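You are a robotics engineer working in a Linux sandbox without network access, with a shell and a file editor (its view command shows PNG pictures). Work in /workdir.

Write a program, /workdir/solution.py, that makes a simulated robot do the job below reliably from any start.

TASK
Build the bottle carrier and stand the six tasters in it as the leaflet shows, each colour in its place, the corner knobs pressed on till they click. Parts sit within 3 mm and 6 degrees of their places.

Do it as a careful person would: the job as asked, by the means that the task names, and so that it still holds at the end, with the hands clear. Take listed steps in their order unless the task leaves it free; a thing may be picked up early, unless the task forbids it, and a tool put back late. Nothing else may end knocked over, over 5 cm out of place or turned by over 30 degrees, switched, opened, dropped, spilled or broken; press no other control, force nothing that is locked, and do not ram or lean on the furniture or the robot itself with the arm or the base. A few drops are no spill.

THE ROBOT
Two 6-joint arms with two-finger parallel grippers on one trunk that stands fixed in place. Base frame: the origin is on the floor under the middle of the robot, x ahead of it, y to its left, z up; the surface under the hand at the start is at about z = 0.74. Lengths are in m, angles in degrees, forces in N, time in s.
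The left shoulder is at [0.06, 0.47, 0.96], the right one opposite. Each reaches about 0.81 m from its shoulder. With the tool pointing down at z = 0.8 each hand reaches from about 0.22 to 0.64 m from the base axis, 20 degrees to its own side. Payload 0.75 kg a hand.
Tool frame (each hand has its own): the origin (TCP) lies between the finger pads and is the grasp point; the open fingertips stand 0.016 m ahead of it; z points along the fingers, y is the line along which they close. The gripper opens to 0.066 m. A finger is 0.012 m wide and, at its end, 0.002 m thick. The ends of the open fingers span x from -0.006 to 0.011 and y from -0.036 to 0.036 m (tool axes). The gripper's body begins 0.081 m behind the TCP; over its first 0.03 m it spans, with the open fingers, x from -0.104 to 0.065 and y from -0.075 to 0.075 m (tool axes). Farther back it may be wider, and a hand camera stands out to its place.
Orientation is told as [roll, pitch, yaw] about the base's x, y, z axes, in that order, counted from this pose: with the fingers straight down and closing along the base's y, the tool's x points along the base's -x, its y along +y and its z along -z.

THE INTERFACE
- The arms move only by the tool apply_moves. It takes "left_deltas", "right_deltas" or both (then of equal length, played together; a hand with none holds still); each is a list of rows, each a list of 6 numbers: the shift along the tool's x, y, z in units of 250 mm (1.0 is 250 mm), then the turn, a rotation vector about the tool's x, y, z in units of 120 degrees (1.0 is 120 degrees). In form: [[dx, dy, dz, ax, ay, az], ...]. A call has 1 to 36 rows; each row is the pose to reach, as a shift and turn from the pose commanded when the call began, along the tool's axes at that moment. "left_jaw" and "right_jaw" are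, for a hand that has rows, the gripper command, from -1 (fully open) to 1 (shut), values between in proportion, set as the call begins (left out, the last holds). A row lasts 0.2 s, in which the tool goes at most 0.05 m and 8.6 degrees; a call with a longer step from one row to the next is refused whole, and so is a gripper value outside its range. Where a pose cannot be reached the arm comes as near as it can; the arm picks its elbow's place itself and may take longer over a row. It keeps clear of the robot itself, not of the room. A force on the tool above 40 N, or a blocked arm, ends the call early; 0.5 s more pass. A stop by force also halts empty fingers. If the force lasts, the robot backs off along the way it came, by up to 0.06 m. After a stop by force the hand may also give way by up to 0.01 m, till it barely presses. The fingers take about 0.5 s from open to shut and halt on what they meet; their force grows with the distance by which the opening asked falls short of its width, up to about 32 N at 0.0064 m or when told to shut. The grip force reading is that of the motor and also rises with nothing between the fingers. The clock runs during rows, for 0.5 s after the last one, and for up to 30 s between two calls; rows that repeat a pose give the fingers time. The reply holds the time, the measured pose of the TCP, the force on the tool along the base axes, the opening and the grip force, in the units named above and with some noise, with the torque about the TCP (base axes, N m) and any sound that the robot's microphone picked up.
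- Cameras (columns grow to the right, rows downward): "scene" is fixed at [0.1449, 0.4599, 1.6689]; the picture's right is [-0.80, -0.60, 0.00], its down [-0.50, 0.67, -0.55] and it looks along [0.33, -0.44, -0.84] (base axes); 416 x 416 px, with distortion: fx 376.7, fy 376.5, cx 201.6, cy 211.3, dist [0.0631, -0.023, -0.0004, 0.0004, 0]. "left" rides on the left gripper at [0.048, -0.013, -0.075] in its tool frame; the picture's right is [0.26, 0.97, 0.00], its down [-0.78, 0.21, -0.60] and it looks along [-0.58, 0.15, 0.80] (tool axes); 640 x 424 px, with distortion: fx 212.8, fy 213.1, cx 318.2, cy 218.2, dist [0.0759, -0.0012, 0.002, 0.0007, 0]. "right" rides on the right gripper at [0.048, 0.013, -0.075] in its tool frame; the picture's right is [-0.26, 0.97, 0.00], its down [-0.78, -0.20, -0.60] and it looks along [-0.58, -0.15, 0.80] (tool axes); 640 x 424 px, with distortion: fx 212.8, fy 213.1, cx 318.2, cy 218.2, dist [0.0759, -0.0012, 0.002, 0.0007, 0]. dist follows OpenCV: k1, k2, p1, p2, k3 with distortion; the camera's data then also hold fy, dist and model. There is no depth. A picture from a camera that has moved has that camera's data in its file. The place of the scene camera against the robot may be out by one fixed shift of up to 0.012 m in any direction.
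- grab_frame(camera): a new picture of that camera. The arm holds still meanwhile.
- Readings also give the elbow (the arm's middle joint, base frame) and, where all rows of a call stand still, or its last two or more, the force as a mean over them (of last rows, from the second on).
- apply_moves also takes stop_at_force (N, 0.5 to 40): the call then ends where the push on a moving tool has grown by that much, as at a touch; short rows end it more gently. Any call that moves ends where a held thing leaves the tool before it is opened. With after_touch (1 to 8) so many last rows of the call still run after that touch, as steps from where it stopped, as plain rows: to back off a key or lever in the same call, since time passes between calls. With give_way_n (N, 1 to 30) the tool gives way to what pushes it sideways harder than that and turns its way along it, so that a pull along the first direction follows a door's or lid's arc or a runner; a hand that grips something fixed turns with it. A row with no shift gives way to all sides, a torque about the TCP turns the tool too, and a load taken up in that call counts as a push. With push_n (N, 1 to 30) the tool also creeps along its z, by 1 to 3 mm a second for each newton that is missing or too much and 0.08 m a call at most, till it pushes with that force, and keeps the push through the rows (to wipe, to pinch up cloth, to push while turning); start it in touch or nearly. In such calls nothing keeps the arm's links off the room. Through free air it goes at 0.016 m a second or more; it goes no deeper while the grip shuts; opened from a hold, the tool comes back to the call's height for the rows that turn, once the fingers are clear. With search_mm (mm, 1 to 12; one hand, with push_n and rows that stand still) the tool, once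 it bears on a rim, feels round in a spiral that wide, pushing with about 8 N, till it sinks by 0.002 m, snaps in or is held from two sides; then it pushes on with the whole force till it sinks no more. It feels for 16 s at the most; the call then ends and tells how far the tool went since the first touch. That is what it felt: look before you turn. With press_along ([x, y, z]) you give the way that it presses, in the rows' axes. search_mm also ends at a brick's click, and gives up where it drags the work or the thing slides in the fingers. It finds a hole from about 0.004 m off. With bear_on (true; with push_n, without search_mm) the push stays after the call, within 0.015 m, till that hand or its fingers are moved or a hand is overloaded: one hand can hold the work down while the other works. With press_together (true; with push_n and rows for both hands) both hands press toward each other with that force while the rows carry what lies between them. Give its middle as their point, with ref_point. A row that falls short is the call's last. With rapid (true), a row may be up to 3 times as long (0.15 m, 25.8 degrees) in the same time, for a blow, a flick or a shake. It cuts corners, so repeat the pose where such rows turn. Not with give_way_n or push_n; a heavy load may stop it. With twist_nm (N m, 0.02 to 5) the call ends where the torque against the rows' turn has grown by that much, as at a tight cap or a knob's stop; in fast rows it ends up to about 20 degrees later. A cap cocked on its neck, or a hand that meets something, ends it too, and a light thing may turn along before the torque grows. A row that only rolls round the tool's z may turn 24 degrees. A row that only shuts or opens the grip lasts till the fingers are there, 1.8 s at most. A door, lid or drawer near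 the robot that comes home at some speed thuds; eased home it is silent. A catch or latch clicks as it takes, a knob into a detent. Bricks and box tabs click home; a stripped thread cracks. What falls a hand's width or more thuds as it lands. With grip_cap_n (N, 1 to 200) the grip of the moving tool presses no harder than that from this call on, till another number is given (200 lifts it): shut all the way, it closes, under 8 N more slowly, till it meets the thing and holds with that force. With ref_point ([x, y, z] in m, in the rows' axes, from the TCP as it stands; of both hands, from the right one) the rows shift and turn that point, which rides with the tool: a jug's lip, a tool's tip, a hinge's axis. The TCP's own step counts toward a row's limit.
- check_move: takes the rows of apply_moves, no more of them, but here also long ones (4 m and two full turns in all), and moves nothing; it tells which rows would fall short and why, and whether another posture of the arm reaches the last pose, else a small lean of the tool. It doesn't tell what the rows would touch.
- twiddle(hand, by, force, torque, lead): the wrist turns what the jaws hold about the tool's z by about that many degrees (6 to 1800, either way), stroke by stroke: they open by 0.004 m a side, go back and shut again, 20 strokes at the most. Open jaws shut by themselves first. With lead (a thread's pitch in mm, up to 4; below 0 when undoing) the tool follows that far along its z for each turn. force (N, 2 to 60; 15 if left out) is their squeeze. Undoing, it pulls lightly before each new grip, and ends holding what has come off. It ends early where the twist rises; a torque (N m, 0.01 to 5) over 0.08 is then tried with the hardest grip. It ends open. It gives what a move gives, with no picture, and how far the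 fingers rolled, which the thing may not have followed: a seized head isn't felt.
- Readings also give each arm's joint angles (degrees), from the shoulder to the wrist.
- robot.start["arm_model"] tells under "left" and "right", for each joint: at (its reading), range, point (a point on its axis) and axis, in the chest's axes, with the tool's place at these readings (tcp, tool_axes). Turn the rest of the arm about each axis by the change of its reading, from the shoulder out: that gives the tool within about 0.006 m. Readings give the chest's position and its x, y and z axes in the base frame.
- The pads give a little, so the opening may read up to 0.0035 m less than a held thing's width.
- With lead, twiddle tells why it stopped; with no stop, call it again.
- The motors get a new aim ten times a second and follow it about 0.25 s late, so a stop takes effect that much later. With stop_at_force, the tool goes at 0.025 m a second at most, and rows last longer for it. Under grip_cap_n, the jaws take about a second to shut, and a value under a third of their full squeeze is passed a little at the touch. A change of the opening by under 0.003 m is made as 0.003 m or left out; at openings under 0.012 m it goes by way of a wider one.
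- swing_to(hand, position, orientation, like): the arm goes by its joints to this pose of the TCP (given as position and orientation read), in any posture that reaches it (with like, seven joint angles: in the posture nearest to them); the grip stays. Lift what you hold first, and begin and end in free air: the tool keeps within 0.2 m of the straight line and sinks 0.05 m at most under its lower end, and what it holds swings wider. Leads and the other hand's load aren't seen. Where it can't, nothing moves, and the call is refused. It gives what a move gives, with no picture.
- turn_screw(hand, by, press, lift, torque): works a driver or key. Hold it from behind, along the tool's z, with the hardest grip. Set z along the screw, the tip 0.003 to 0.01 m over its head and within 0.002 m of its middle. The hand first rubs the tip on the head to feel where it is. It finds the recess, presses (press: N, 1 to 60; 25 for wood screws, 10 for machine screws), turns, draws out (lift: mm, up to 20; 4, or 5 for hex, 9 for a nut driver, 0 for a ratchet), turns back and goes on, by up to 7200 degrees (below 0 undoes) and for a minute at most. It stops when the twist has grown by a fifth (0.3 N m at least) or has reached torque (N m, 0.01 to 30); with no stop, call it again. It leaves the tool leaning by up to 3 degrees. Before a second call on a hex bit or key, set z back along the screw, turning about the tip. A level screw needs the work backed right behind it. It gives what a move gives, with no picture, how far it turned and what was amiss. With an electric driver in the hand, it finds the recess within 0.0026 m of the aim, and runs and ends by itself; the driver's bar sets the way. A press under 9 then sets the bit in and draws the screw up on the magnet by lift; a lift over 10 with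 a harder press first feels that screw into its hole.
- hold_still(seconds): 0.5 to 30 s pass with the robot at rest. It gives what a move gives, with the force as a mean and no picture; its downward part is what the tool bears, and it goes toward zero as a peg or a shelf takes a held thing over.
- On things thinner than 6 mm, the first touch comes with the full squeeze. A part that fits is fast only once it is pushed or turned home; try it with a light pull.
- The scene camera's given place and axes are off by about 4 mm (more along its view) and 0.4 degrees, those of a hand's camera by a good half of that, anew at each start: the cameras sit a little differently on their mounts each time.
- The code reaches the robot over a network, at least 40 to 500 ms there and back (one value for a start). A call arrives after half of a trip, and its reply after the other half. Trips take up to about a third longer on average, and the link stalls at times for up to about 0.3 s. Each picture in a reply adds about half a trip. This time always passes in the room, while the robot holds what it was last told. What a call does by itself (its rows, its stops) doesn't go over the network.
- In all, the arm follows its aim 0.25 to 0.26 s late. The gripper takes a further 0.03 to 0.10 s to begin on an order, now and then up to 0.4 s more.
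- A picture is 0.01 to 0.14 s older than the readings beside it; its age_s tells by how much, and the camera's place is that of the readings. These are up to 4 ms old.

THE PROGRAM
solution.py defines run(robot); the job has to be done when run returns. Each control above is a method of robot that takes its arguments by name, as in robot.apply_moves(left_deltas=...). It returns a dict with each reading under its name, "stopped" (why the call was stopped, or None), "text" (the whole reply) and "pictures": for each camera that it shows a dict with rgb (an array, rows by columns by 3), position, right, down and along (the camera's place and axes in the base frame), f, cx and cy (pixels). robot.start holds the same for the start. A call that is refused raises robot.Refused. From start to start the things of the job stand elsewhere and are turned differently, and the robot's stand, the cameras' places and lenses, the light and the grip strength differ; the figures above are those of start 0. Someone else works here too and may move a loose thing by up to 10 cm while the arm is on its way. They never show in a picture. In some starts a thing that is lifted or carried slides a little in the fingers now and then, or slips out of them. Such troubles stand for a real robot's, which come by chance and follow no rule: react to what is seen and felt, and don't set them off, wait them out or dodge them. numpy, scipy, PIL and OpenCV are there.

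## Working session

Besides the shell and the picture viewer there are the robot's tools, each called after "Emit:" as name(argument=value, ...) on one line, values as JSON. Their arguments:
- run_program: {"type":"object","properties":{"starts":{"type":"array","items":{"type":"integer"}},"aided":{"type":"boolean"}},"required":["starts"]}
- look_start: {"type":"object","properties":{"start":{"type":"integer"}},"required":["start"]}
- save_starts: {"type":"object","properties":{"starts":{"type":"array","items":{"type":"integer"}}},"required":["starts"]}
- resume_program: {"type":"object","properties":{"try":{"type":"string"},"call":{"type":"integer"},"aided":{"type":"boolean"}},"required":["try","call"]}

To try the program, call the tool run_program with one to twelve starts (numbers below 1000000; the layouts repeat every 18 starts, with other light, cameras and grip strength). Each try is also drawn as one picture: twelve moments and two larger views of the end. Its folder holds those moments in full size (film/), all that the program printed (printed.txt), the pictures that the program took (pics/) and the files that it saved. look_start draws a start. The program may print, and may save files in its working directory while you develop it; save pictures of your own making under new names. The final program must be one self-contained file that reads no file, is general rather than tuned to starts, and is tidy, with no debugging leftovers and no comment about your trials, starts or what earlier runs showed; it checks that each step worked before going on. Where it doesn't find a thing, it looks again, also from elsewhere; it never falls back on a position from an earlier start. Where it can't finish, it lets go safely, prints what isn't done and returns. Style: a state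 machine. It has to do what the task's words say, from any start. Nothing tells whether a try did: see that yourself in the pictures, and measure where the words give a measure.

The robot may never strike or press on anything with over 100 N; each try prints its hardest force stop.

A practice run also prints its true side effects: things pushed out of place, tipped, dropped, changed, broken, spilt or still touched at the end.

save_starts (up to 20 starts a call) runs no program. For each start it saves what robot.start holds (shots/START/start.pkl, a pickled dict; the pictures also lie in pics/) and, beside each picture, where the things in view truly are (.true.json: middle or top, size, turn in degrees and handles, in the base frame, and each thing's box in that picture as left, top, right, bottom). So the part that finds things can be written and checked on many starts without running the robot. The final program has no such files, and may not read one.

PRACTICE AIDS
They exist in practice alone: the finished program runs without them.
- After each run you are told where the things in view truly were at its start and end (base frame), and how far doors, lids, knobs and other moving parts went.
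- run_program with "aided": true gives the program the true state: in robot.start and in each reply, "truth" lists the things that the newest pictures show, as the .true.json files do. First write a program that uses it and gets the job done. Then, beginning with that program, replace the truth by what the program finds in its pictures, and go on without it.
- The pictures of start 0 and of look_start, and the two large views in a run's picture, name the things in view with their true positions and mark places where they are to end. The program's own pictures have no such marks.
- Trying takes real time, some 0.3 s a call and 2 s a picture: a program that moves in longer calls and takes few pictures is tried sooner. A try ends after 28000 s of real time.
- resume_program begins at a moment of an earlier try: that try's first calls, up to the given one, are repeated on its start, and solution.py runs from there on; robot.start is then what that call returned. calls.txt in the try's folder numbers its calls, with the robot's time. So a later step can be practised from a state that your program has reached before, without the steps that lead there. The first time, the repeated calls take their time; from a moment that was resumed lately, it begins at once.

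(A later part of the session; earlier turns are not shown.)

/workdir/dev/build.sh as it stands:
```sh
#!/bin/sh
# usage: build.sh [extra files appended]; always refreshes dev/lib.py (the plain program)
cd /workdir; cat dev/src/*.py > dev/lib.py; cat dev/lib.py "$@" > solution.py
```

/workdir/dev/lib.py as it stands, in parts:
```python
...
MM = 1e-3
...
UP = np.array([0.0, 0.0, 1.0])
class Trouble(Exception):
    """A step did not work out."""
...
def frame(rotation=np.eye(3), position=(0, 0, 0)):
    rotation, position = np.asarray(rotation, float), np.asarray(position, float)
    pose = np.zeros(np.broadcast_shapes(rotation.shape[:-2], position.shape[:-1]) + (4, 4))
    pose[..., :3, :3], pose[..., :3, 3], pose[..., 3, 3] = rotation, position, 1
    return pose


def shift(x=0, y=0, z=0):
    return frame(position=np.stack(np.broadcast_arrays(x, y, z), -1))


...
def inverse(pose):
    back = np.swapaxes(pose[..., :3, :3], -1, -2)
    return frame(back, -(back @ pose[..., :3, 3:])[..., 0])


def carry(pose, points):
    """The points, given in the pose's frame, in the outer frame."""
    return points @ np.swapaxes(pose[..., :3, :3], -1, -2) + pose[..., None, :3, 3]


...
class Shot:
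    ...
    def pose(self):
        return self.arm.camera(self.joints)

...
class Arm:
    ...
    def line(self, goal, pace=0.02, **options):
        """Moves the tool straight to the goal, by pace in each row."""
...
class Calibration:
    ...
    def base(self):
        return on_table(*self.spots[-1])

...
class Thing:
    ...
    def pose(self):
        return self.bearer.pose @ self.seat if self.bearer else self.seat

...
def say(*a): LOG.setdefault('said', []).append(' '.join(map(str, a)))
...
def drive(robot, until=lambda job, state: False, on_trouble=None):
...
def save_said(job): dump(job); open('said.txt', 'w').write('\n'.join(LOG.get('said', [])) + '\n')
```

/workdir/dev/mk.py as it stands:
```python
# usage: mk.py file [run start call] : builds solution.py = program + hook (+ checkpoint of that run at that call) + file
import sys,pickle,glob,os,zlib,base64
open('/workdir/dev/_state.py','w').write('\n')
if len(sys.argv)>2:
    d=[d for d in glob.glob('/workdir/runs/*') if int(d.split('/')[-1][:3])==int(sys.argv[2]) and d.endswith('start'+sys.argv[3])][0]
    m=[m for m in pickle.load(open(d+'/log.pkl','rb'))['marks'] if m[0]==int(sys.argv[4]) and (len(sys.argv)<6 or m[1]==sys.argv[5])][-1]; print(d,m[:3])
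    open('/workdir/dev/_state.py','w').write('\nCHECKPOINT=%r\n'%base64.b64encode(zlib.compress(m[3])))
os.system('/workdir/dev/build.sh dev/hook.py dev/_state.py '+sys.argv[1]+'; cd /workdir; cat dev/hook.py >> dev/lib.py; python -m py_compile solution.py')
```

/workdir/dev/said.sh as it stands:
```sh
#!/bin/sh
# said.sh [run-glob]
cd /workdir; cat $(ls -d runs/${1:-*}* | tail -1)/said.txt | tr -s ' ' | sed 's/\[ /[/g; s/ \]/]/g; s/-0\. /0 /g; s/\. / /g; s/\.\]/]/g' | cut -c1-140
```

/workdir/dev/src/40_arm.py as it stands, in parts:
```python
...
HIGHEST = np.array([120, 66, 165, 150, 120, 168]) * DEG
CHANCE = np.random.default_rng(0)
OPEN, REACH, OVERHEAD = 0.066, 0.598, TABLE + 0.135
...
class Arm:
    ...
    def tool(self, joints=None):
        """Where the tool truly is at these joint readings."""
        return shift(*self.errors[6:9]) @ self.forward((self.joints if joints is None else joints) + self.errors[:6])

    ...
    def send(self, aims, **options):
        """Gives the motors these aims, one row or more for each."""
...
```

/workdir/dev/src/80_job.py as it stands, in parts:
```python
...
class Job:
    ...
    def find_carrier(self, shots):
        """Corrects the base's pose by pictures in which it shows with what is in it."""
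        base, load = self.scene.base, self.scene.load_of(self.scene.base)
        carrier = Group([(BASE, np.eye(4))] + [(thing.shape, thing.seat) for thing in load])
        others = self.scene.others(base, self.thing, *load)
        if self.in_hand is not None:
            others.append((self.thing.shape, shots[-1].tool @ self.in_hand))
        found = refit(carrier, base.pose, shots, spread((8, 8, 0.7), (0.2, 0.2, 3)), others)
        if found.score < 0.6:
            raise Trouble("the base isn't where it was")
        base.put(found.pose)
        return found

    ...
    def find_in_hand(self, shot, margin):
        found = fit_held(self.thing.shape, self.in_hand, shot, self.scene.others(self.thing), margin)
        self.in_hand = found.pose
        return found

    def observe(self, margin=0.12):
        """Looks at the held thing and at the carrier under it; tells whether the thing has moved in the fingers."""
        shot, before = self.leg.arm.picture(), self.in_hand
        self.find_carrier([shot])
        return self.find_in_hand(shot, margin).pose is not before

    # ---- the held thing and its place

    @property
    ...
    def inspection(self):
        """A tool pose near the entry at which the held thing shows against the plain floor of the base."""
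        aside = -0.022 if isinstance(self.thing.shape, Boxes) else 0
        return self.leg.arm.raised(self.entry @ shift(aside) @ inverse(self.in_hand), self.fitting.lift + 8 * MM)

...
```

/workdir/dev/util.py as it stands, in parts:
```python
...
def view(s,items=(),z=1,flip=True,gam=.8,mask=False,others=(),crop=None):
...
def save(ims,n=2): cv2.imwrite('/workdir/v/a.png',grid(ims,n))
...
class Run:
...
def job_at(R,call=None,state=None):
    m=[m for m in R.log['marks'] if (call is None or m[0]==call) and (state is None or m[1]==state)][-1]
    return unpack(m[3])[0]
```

```bash
cd /workdir; ls runs/026_start0 runs/026_start0/film; tail -5 runs/026_start0/calls.txt; ls v | head -50; dev/said.sh 026 | tail -30
```

```text
runs/026_start0:
calls.txt
film
film.png
log.pkl
pics
printed.txt
said.txt
solution.py

runs/026_start0/film:
00_350s.png
01_390s.png
02_413s.png
03_458s.png
04_512s.png
05_575s.png
06_608s.png
07_679s.png
08_759s.png
09_842s.png
10_891s.png
11_982s.png
394 971.2 s apply_moves
395 974.1 s apply_moves
396 976.0 s apply_moves
397 980.9 s apply_moves
398 981.2 s grab_frame
a.png
b.png
e0.png
e1.png
e10.png
e11.png
e12.png
e13.png
e14.png
e15.png
e16.png
e17.png
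e18.png
e19.png
e2.png
e3.png
e4.png
e5.png
e6.png
e7.png
e8.png
e9.png
sc0.png
sc1.png
sc2.png
 find_again pic64 0.82 148 [0.3 0.9 -0.6 -0.4 0.6 0.2]
 find_again pic65 0.89 307 [0.2 -0.1 -0.2 0.2 0.3 -0]
[357 bring short divider pic66]
[358 inspect short divider pic66]
 pic66 n359 [-22.4 -1.8 81.1 0 0.3 -0] B0.78 [0.3 0.2 -0] H0.89 [-0.2 -0.8 0.2] F -1.0 T dz1 t0
[359 aim short divider pic67]
 pic67 n364 [3.7 -1.3 74 -0.8 -1.4 0.2] B0.69 [-0.2 0.3 -0] H0.92 F 0.0 T dz1 t2
[364 dip short divider pic68]
 pic68 n366 [-1.1 0.9 51.6 0.3 1 0.2] B0.64 [0 -0.6 0] H0.78 F -0.1 T dz1 t1
[366 lower short divider pic69]
 pic69 n368 [-0.3 0.1 -0.4 -0.3 -0.1 -0.2] B0.64 [0 0.2 0] H0.60 F 1.8 T dz1 t0
[368 release short divider pic70]
[371 check short divider pic70]
 find_again pic70 0.74 165 [-0.3 -0.2 0.4 -0.4 -0.6 -0.5]
[373 choose short divider pic71]
[373 pick short divider pic71]
 find_again pic71 0.92 183 [0.1 -0.3 0 0.1 0.3 0.4]
 find_again pic72 0.93 325 [-0.1 -0.2 -0.4 0 0.2 -0]
[383 bring short divider pic73]
[384 inspect short divider pic73]
 pic73 n385 [-20.8 -0.8 83.6 0.2 -0.3 0.4] B0.84 [0.5 -0.6 -0] H0.98 [0.2 -0.2 -0.5] F -1.5 T dz1 t0
[385 aim short divider pic74]
 pic74 n389 [-1.8 0.9 68.1 0.3 0.8 0] B0.77 [0 0.4 -0] H0.70 F -3.3 T dz0 t1
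[389 dip short divider pic75]
 pic75 n391 [2.2 -1 49.1 -0.3 -0.9 0] B0.76 [-0.2 -0.2 -0.1] H0.84 [0 -1.9 -0.3] F -2.0 T dz4 t1
[391 lower short divider pic76]
 pic76 n393 [-0.3 0.5 -1.1 0.2 -0.2 0.1] B0.66 [0.2 0.1 -0.1] H0.88 F -1.1 T dz3 t0
[393 release short divider pic77]
[396 check short divider pic77]
 find_again pic77 0.79 166 [0 0.3 0.1 -0.1 0.2 0]
```

View /workdir/start0/pics/000_scene.png

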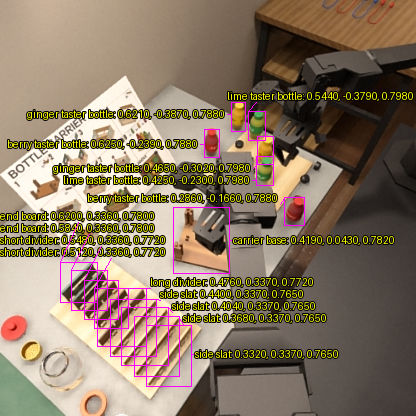

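```bash
cd /workdir; cat > dev/v1.py <<'E'
from util import *
R=Run(26,0); J=job_at(R)
print(R.log['marks'][-1][:3])
for t in J.scene.things: print(t.name,(t.pose[:3,3]*1e3).round(),t.pose[:3,2].round(2), t.bearer.name if t.bearer else '')
s=R[len(R)-1]
save([view(s,z=2)],1)
E
cd dev; python v1.py
```

```text
(398, 'choose', 78)
base [361.  45. 739.] [-0.  0.  1.] 
rack [477. 340. 739.] [ 0. -0.  1.] 
tray [ 462. -262.  740.] [-0.01  0.    1.  ] 
slat [408.  18. 768.] [-0.  0.  1.] base
slat [314.  72. 768.] [-0.  0.  1.] base
slat [408.  18. 798.] [-0.  0.  1.] base
slat [314.  72. 798.] [-0.  0.  1.] base
long divider [361.  45. 775.] [-0.  0.  1.] base
short divider [374.  68. 775.] [-0.  0.  1.] base
short divider [348.  22. 775.] [-0.  0.  1.] base
end board [401. 115. 783.] [-0.  0.  1.] base
end board [320. -25. 783.] [-0.  0.  1.] base
red bottle [ 629. -236.  788.] [-0. -0.  1.] 
green bottle [ 549. -376.  798.] [-0.01  0.    1.  ] 
green bottle [ 428. -228.  799.] [-0.  0.  1.] 
red bottle [ 289. -165.  788.] [0.   0.01 1.  ] 
yellow bottle [ 626. -384.  787.] [-0.01  0.    1.  ] 
yellow bottle [ 469. -300.  797.] [-0.01  0.01  1.  ] 
knob [ 326. -309.  753.] [-0.5  -0.01  0.87] 
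knob [ 567. -307.  758.] [ 0.04 -0.01  1.  ] 
knob [ 320. -376.  753.] [-1.   -0.    0.05] 
knob [ 308. -230.  748.] [-0.01 -0.05  1.  ] 
```

View /workdir/v/a.png

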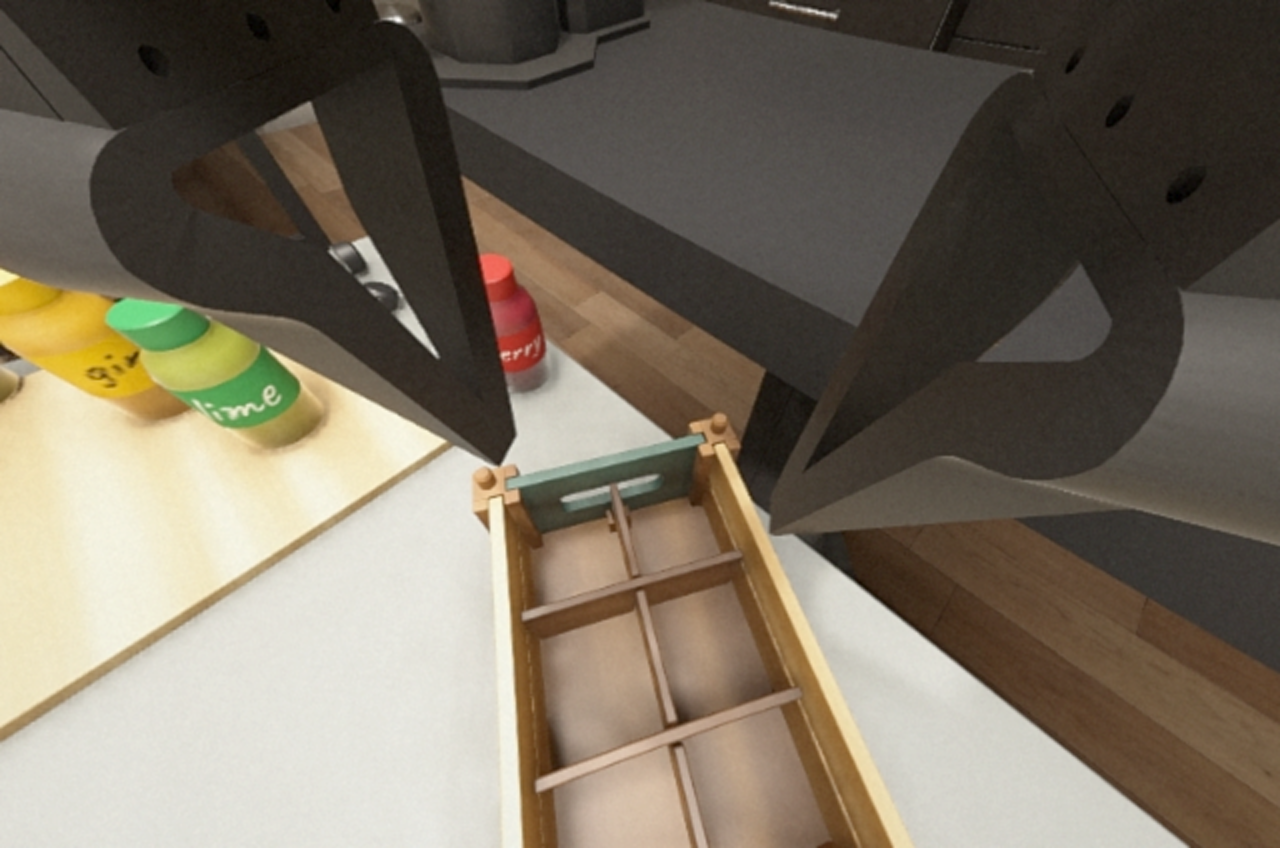

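```bash
cd /workdir; python - <<'E'
import re
p='dev/src/80_job.py'; s=open(p).read()
s=s.replace("aside = -0.022 if","aside = 0.022 if")
s=s.replace('''        return self.find_in_hand(shot, margin).pose is not before
''','''        self.find_in_hand(shot, margin)
        ends = np.array([[-1, 0, -1], [1, 0, -1]]) * self.thing.shape.half
        return np.linalg.norm(carry(self.in_hand, ends) - carry(before, ends), axis=1).max() > 2.5 * MM
''')
s=s.replace("if found.score < 0.6:\n            raise Trouble(\"the base isn't","if found.score < 0.5:\n            raise Trouble(\"the base isn't")
open(p,'w').write(s)
E
cat > dev/x_knob.py <<'E'
def run(robot):
    job = drive(robot, lambda j, s: s == 'lower')
    a = job.leg.arm
    say(a.side, job.leg.grip.hold[:3,2], job.thing.pose[:3,3])
    goal = job.scene.base.pose @ job.goal
    for beyond in (3, 0, -3, -6, -10, -14, -18, -22):
        try:
            a.line(shift(z=beyond*MM) @ goal @ inverse(job.in_hand), pace=0.004, learn=False)
        except Trouble as e: say(e)
        say(beyond, a.reply['text'][-330:] if beyond == 3 else [l for l in a.reply['text'].split('\n') if 'ound' in l or 'click' in l], a.reply[a.side+'_wrist_force'], a.opening)
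        job.observe(0.1)
    say(a.reply.keys())
    save_said(job)
E
python dev/mk.py dev/x_knob.py 26 0 398 choose
```

```text
/workdir/runs/026_start0 (398, 'choose', 78)
```

Emit:
resume_program(try="runs/026_start0", call=398, aided=true)

```text
start 0: the program ran to its end; ended at 1079 s after 42 calls; force stops 0; side effects: carrier knob1 is still touched; carrier slat3 does not stay where it was left; carrier end1 does not stay where it was left; carrier slat1 does not stay where it was left; carrier base does not stay where it was left; carrier cross1 does not stay where it was left; picture: runs/027_start0/film.png
truly, at the start (base frame, m): carrier base middle [0.419, 0.043, 0.782], turned 22.0 degrees; side slat middle [0.332, 0.337, 0.765], turned -90.0 degrees; side slat middle [0.368, 0.337, 0.765], turned -90.0 degrees; side slat middle [0.404, 0.337, 0.765], turned -90.0 degrees; side slat middle [0.44, 0.337, 0.765], turned -90.0 degrees; long divider middle [0.476, 0.337, 0.772], turned -90.0 degrees; short divider middle [0.512, 0.336, 0.772], turned -90.0 degrees; short divider middle [0.548, 0.336, 0.772], turned -90.0 degrees; end board middle [0.584, 0.336, 0.78], turned -90.0 degrees; end board middle [0.62, 0.336, 0.78], turned -90.0 degrees; berry taster bottle middle [0.625, -0.239, 0.788], turned 167.0 degrees; ginger taster bottle middle [0.465, -0.302, 0.798], turned 130.0 degrees; lime taster bottle middle [0.544, -0.379, 0.798], turned 40.0 degrees; lime taster bottle middle [0.425, -0.23, 0.798], turned -108.0 degrees; ginger taster bottle middle [0.621, -0.387, 0.788], turned -149.0 degrees; berry taster bottle middle [0.286, -0.166, 0.788], turned 64.0 degrees
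truly, at the end (base frame, m): carrier base middle [0.365, 0.044, 0.784], turned 63.0 degrees; side slat middle [0.413, 0.018, 0.771], turned -118.0 degrees; side slat middle [0.316, 0.069, 0.771], turned -117.0 degrees; side slat middle [0.453, 0.005, 0.743], turned -129.0 degrees; side slat middle [0.317, 0.07, 0.801], turned -117.0 degrees; long divider middle [0.386, 0.039, 0.783], turned -118.0 degrees; short divider middle [0.366, 0.05, 0.786], turned -15.0 degrees; short divider middle [0.342, 0.003, 0.77], turned 151.0 degrees; end board middle [0.403, 0.116, 0.784], turned -27.0 degrees; end board middle [0.328, -0.027, 0.788], turned 152.0 degrees; berry taster bottle middle [0.625, -0.239, 0.788], turned 167.0 degrees; ginger taster bottle middle [0.465, -0.302, 0.798], turned 130.0 degrees; lime taster bottle middle [0.544, -0.379, 0.798], turned 40.0 degrees; lime taster bottle middle [0.425, -0.23, 0.798], turned -108.0 degrees; ginger taster bottle middle [0.621, -0.387, 0.788], turned -149.0 degrees; berry taster bottle middle [0.286, -0.166, 0.788], turned 64.0 degrees
```

```bash
cd /workdir; cat runs/027_start0/said.txt | tr -s ' ' | cut -c1-600
```

```text
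[398 choose short divider pic0]
[398 pick knob pic0]
 find_again pic0 0.83 85 [ 0.3 0. -0.3 -0.1 -0.1 -0. ]
 find_again pic1 0.84 167 [-0.3 -0. -0.2 0.2 0.1 -0. ]
[409 bring knob pic2]
[411 inspect knob pic2]
 pic2 n414 [-1.3 0.4 19.5 -2.1 1.9 -1.8] B0.59 [0.1 1. 0.2] H0.85 F -1.5 
[414 aim knob pic3]
 pic3 n422 [ 2. 0.1 16.9 0.3 -0.6 0.7] B0.59 [ 0.3 -0.2 -0.2] H0.92 F -1.0 
[422 dip knob pic4]
 pic4 n424 [ 0.4 -0.3 1.6 0.2 0.3 0.4] B0.52 [0.5 0.2 0.2] H0.77 F -0.5 
right [ 0.53 0. -0.85] [ 0.33 -0.31 0.75]
3 , -0.06]
right_gripper_width: 0.027
right_gripper_force: 32.4
right_joint angles: [52.5, 56.4, 0.0, 48.5, 9.7, 44.0, -13.0]
right_elbow: [0.2321, -0.2449, 1.0761]
right joints allow a turn about the tool's z of: [190.0, -160.0]
chest position: [-0.0, 0.0001, 0.9599]
chest axes: [[1.0, 0.0, 0.0], [0.0, 1.0, 0.0], [0.0, 0.0, 1.0]] [-0.7, 0.3, -0.5] 0.027
 pic5 n426 [ 1.7 -0.3 0.9 0.3 0. 0.5] B0.57 [-0.1 -1.2 -0.6] H0.75 F -0.5 
0 [] [-2.9, -4.7, 1.4] 0.027
 pic6 n428 [ 1.6 -0.4 0.9 0.2 -0.2 0.5] B0.56 [-0. 0.3 0. ] H0.75 F 1.4 
-3 [] [-5.6, -7.7, 1.4] 0.027
 pic7 n430 [ 1.7 -0.1 1. 0.4 -0.3 0.4] B0.56 [-0.1 0.1 0.1] H0.73 F 1.4 
-6 [] [4.1, 4.2, 3.4] 0.027
 pic8 n432 [ 2. -0.6 0.8 1. 1. 0.5] B0.57 [-0.2 0.5 0.3] H0.80 F 3.4 
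-10 [] [5.3, 7.1, 6.0] 0.027
 pic9 n434 [ 2.1 -0.2 0.6 0.7 0.8 -0.8] B0.54 [-1.3 1.9 1.2] H0.88 F 6.0 
-14 [] [-0.5, 0.5, 6.9] 0.027
 pic10 n436 [ 1.5 -0.5 1.2 0.1 -0.3 -1.3] B0.57 [-0.7 0.9 0.8] H0.84 F 6.9 
-18 [] [4.0, 4.7, 7.5] 0.0266
 pic11 n438 [ 1. -0. 1.4 0.1 1.4 -2.3] B0.62 [-0.9 1.5 0.7] H0.84 F 7.5 
-22 [] [2.4, 4.1, 9.6] 0.0266
 pic12 n440 [ 0.5 0.2 1.4 -0. 1.8 -3.8] B0.59 [-2. 1.5 0.9] H0.85 F 9.6 
dict_keys(['stopped', 'text', 't', 'left_position', 'left_orientation', 'left_wrist_force', 'left_ft_torque', 'left_gripper_width', 'left_gripper_force', 'left_joint angles', 'left_elbow', 'right_position', 'right_orientation', 'right_wrist_force', 'right_ft_torque', 'right_gripper_width', 'right_gripper_force', 'right_joint angles', 'right_elbow', "right joints allow a turn about the tool's z of", 'chest position', 'chest axes', 'truth', 'pictures'])
```

View /workdir/runs/027_start0/film.png

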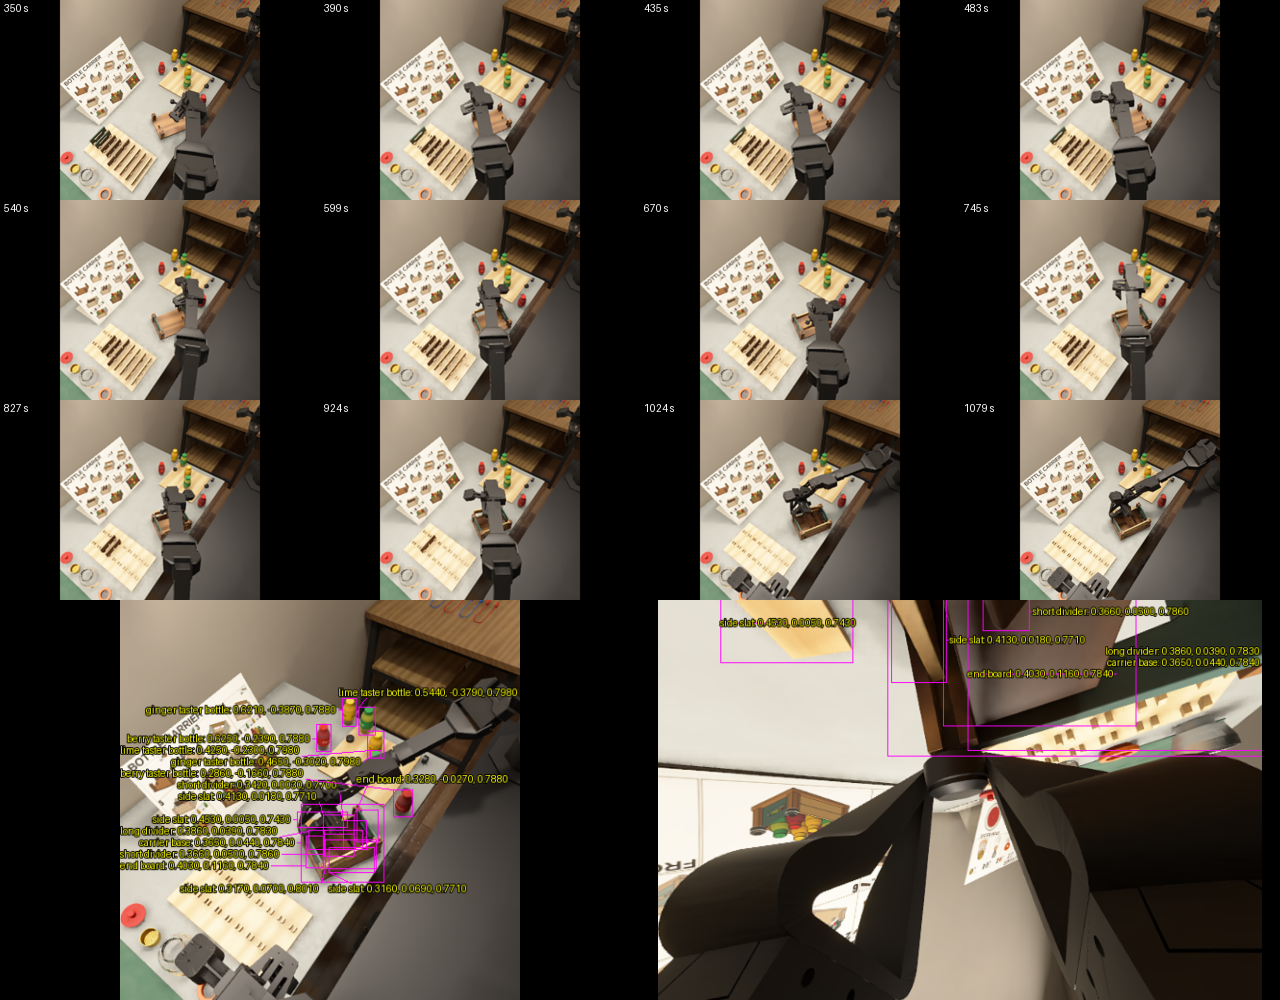

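```bash
cd /workdir; ls runs/027_start0/pics | head; diff <(head -398 runs/026_start0/calls.txt) <(head -398 runs/027_start0/calls.txt) | head -10; sed -n '98,104p;396,402p' runs/027_start0/calls.txt; cat > dev/v1.py <<'E'
from util import *
R=Run(27,0)
save([view(R[i]) for i in (1,2,4,12)],2)
E
cd dev; python v1.py
```

```text
450_left.json
450_left.png
456_right.json
456_right.png
458_right.json
458_right.png
467_right.json
467_right.png
475_right.json
475_right.png
161,398c161,398
< 161 462.1 s apply_moves
< 162 462.5 s grab_frame
< 163 465.6 s apply_moves
< 164 465.9 s grab_frame
< 165 470.9 s apply_moves
< 166 471.3 s grab_frame
< 167 473.7 s apply_moves
< 168 476.2 s apply_moves
< 169 477.9 s apply_moves
98 345.6 s grab_frame
99 350.4 s apply_moves
100 350.9 s grab_frame
101 353.4 s apply_moves
102 359.7 s apply_moves
103 360.0 s grab_frame
104 362.4 s apply_moves
396 977.4 s apply_moves
397 982.2 s apply_moves
398 982.6 s grab_frame
399 993.2 s apply_moves
400 994.6 s apply_moves
401 996.3 s apply_moves
402 1004.5 s apply_moves
```

View /workdir/v/a.png

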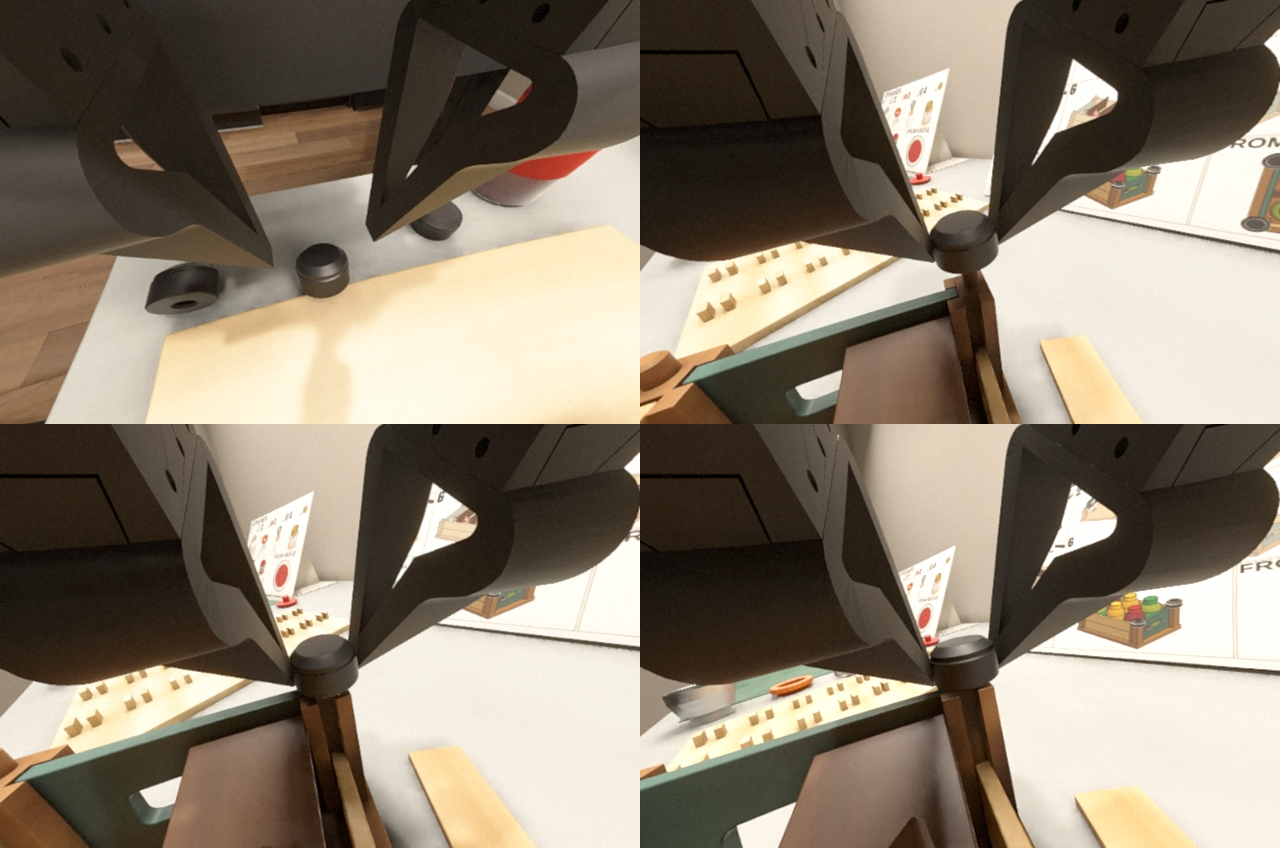

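```bash
cd /workdir
python - <<'E'
p='dev/src/40_arm.py'; s=open(p).read()
s=s.replace('''CHANCE = ''','''STIFFNESS = np.array([87, 258, 240, 45, 94, 17])
CHANCE = ''')
s+='''
    def press(self, joints, force, point):
        """Has a point of the tool, which bears on something at these joints, push with a force given in the base frame."""
        places = (self.tool(joints + 1e-4 * np.vstack([np.zeros(6), np.eye(6)])) @ point)[:, :3, 3]
        torques = (places[1:] - places[0]) @ force / 1e-4
        sag, lag = self.sag(joints)
        aim = joints - sag + torques / STIFFNESS + np.clip(torques / STIFFNESS, -lag, lag)
        self.send([*np.linspace(self.aim, aim, 5)[1:], aim])
'''
open(p,'w').write(s)
E
cat > dev/x_knob.py <<'E'
def odd(a): return [l for l in a.reply['text'].split('\n') if not l.startswith(('left', 'right', 'chest', 't:'))]
def run(robot):
    def until(j, s):
        if s == 'choose' and len(j.to_do) > 3: j.to_do = j.to_do[5:]
        return s == 'lower'
    job = drive(robot, until)
    for k in range(4):
      try:
        a = job.leg.arm
        say(a.side, job.leg.grip.hold[:3,2], job.thing.pose[:3,3])
        goal = job.scene.base.pose @ job.goal
        q = a.joints; t0 = a.tool() @ job.foot
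        for F in (5, 10, 15, 20, 25, 30, 35, 15, 0):
            try: a.press(q, -F * UP, job.foot)
            except Trouble as e: say(e)
            say(F, odd(a), a.reply[a.side+'_wrist_force'], a.opening, ((a.tool() @ job.foot - t0)[:3, 3] * 1e3).round(1))
            if F in (20, 35, 0): job.observe(0.1)
        s = job.release
        while s.__name__ != 'lower' and s.__name__ != 'finish' and not (k == 3 and s.__name__ == 'choose'): say(s.__name__); s = s()
      except Exception: say(traceback.format_exc()); break
    save_said(job)
E
python dev/mk.py dev/x_knob.py 19 0 100 choose
```

```text
/workdir/runs/019_start0 (100, 'choose', 42)
```

Emit:
resume_program(try="runs/019_start0", call=100, aided=true)

```text
start 0: the program ran to its end; ended at 431 s after 35 calls; force stops 0; side effects: carrier base is still touched; carrier knob1 is still touched; picture: runs/028_start0/film.png
truly, at the start (base frame, m): carrier base middle [0.419, 0.043, 0.782], turned 22.0 degrees; side slat middle [0.332, 0.337, 0.765], turned -90.0 degrees; side slat middle [0.368, 0.337, 0.765], turned -90.0 degrees; side slat middle [0.404, 0.337, 0.765], turned -90.0 degrees; side slat middle [0.44, 0.337, 0.765], turned -90.0 degrees; long divider middle [0.476, 0.337, 0.772], turned -90.0 degrees; short divider middle [0.512, 0.336, 0.772], turned -90.0 degrees; short divider middle [0.548, 0.336, 0.772], turned -90.0 degrees; end board middle [0.584, 0.336, 0.78], turned -90.0 degrees; end board middle [0.62, 0.336, 0.78], turned -90.0 degrees; berry taster bottle middle [0.625, -0.239, 0.788], turned 167.0 degrees; ginger taster bottle middle [0.465, -0.302, 0.798], turned 130.0 degrees; lime taster bottle middle [0.544, -0.379, 0.798], turned 40.0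 degrees; lime taster bottle middle [0.425, -0.23, 0.798], turned -108.0 degrees; ginger taster bottle middle [0.621, -0.387, 0.788], turned -149.0 degrees; berry taster bottle middle [0.286, -0.166, 0.788], turned 64.0 degrees
truly, at the end (base frame, m): carrier base middle [0.364, 0.042, 0.796], turned 59.0 degrees; side slat middle [0.332, 0.337, 0.765], turned -90.0 degrees; side slat middle [0.368, 0.337, 0.765], turned -90.0 degrees; side slat middle [0.404, 0.337, 0.765], turned -90.0 degrees; side slat middle [0.44, 0.337, 0.765], turned -90.0 degrees; long divider middle [0.476, 0.337, 0.772], turned -90.0 degrees; short divider middle [0.512, 0.336, 0.772], turned -90.0 degrees; short divider middle [0.548, 0.336, 0.772], turned -90.0 degrees; end board middle [0.584, 0.336, 0.78], turned -90.0 degrees; end board middle [0.62, 0.336, 0.78], turned -90.0 degrees; berry taster bottle middle [0.625, -0.239, 0.788], turned 167.0 degrees; ginger taster bottle middle [0.465, -0.302, 0.798], turned 130.0 degrees; lime taster bottle middle [0.544, -0.379, 0.798], turned 40.0 degrees; lime taster bottle middle [0.425, -0.23, 0.798], turned -108.0 degrees; ginger taster bottle middle [0.621, -0.387, 0.788], turned -149.0 degrees; berry taster bottle middle [0.286, -0.166, 0.788], turned 64.0 degrees
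```

```bash
cd /workdir; dev/said.sh 028
```

```text
[100 choose pic0]
[100 pick knob pic0]
 find_again pic0 0.85 85 [0 0.1 -0.6 0.4 0.2 -0]
 find_again pic1 0.84 167 [-0.2 -0.1 -0.1 0 -0.1 0]
[112 bring knob pic2]
[114 inspect knob pic2]
 pic2 n115 [-1 -1.9 21.3 -0.1 0.6 -0.2] B0.95 [0.8 0.3 -0] H0.95 F 0.1 
[115 aim knob pic3]
 pic3 n121 [1.5 -0.3 16.9 -0.1 -0.6 0.1] B0.93 [-0.1 0.1 0] H0.90 F -0.1 
[121 dip knob pic4]
 pic4 n123 [0.3 -0.4 2.1 0 0.4 0.9] B0.75 [1.6 -1.1 -0.7] H0.87 F 3.1 
right [0.53 0 -0.85] [0.33 -0.31 0.75]
5 [] [1.3, 2.9, 8.4] 0.027 [0.2 0.4 -0.1]
10 [] [4.8, 6.2, 13.7] 0.0266 [0.5 0.3 -0.4]
15 ['heard: snap'] [4.6, 7.9, 19.0] 0.0266 [0.3 0.3 -1.6]
20 [] [-0.9, 0.8, 20.3] 0.027 [0.2 -0.2 -2.7]
 pic5 n128 [0.9 0.1 0.8 0.3 0.9 1] B0.92 [0.5 1.1 0.3] H0.85 F 20.3 
25 [] [1.4, 1.7, 22.6] 0.027 [-0.3 -0.8 -4]
30 [] [-3.2, -4.3, 16.2] 0.0196 [-10.1 -12.2 -39.2]
35 [] [6.6, 10.2, 20.1] 0.0196 [-10 -12.5 -39.3]
 pic6 n132 [-11 2.9 -37.7 1 5.8 1.2] B0.75 [3.1 -0.5 -0.6] H0.20 F 20.1 
15 [] [-8.4, -9.3, 1.8] 0.0196 [-10.8 -13 -39.6]
0 [] [-1.3, 0.1, -6.7] 0.0196 [-5.4 -5.3 -22.5]
Traceback (most recent call last):
 File "solution.py", line 1711, in run
 if F in (20, 35, 0): job.observe(0.1)
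 ~~~~~~~~~~~^^^^^
 File "solution.py", line 1680, in observe
 r = _observe(job, *m); a = job.leg.arm
 File "solution.py", line 1390, in observe
 self.find_carrier([shot])
 ~~~~~~~~~~~~~~~~~^^^^^^^^
 File "solution.py", line 1674, in g
 r = f(job, *a); LOG[name] = float(r.score); return r
 File "solution.py", line 1362, in find_carrier
 raise Trouble("the base isn't where it was")
<run_path>.Trouble: the base isn't where it was
```

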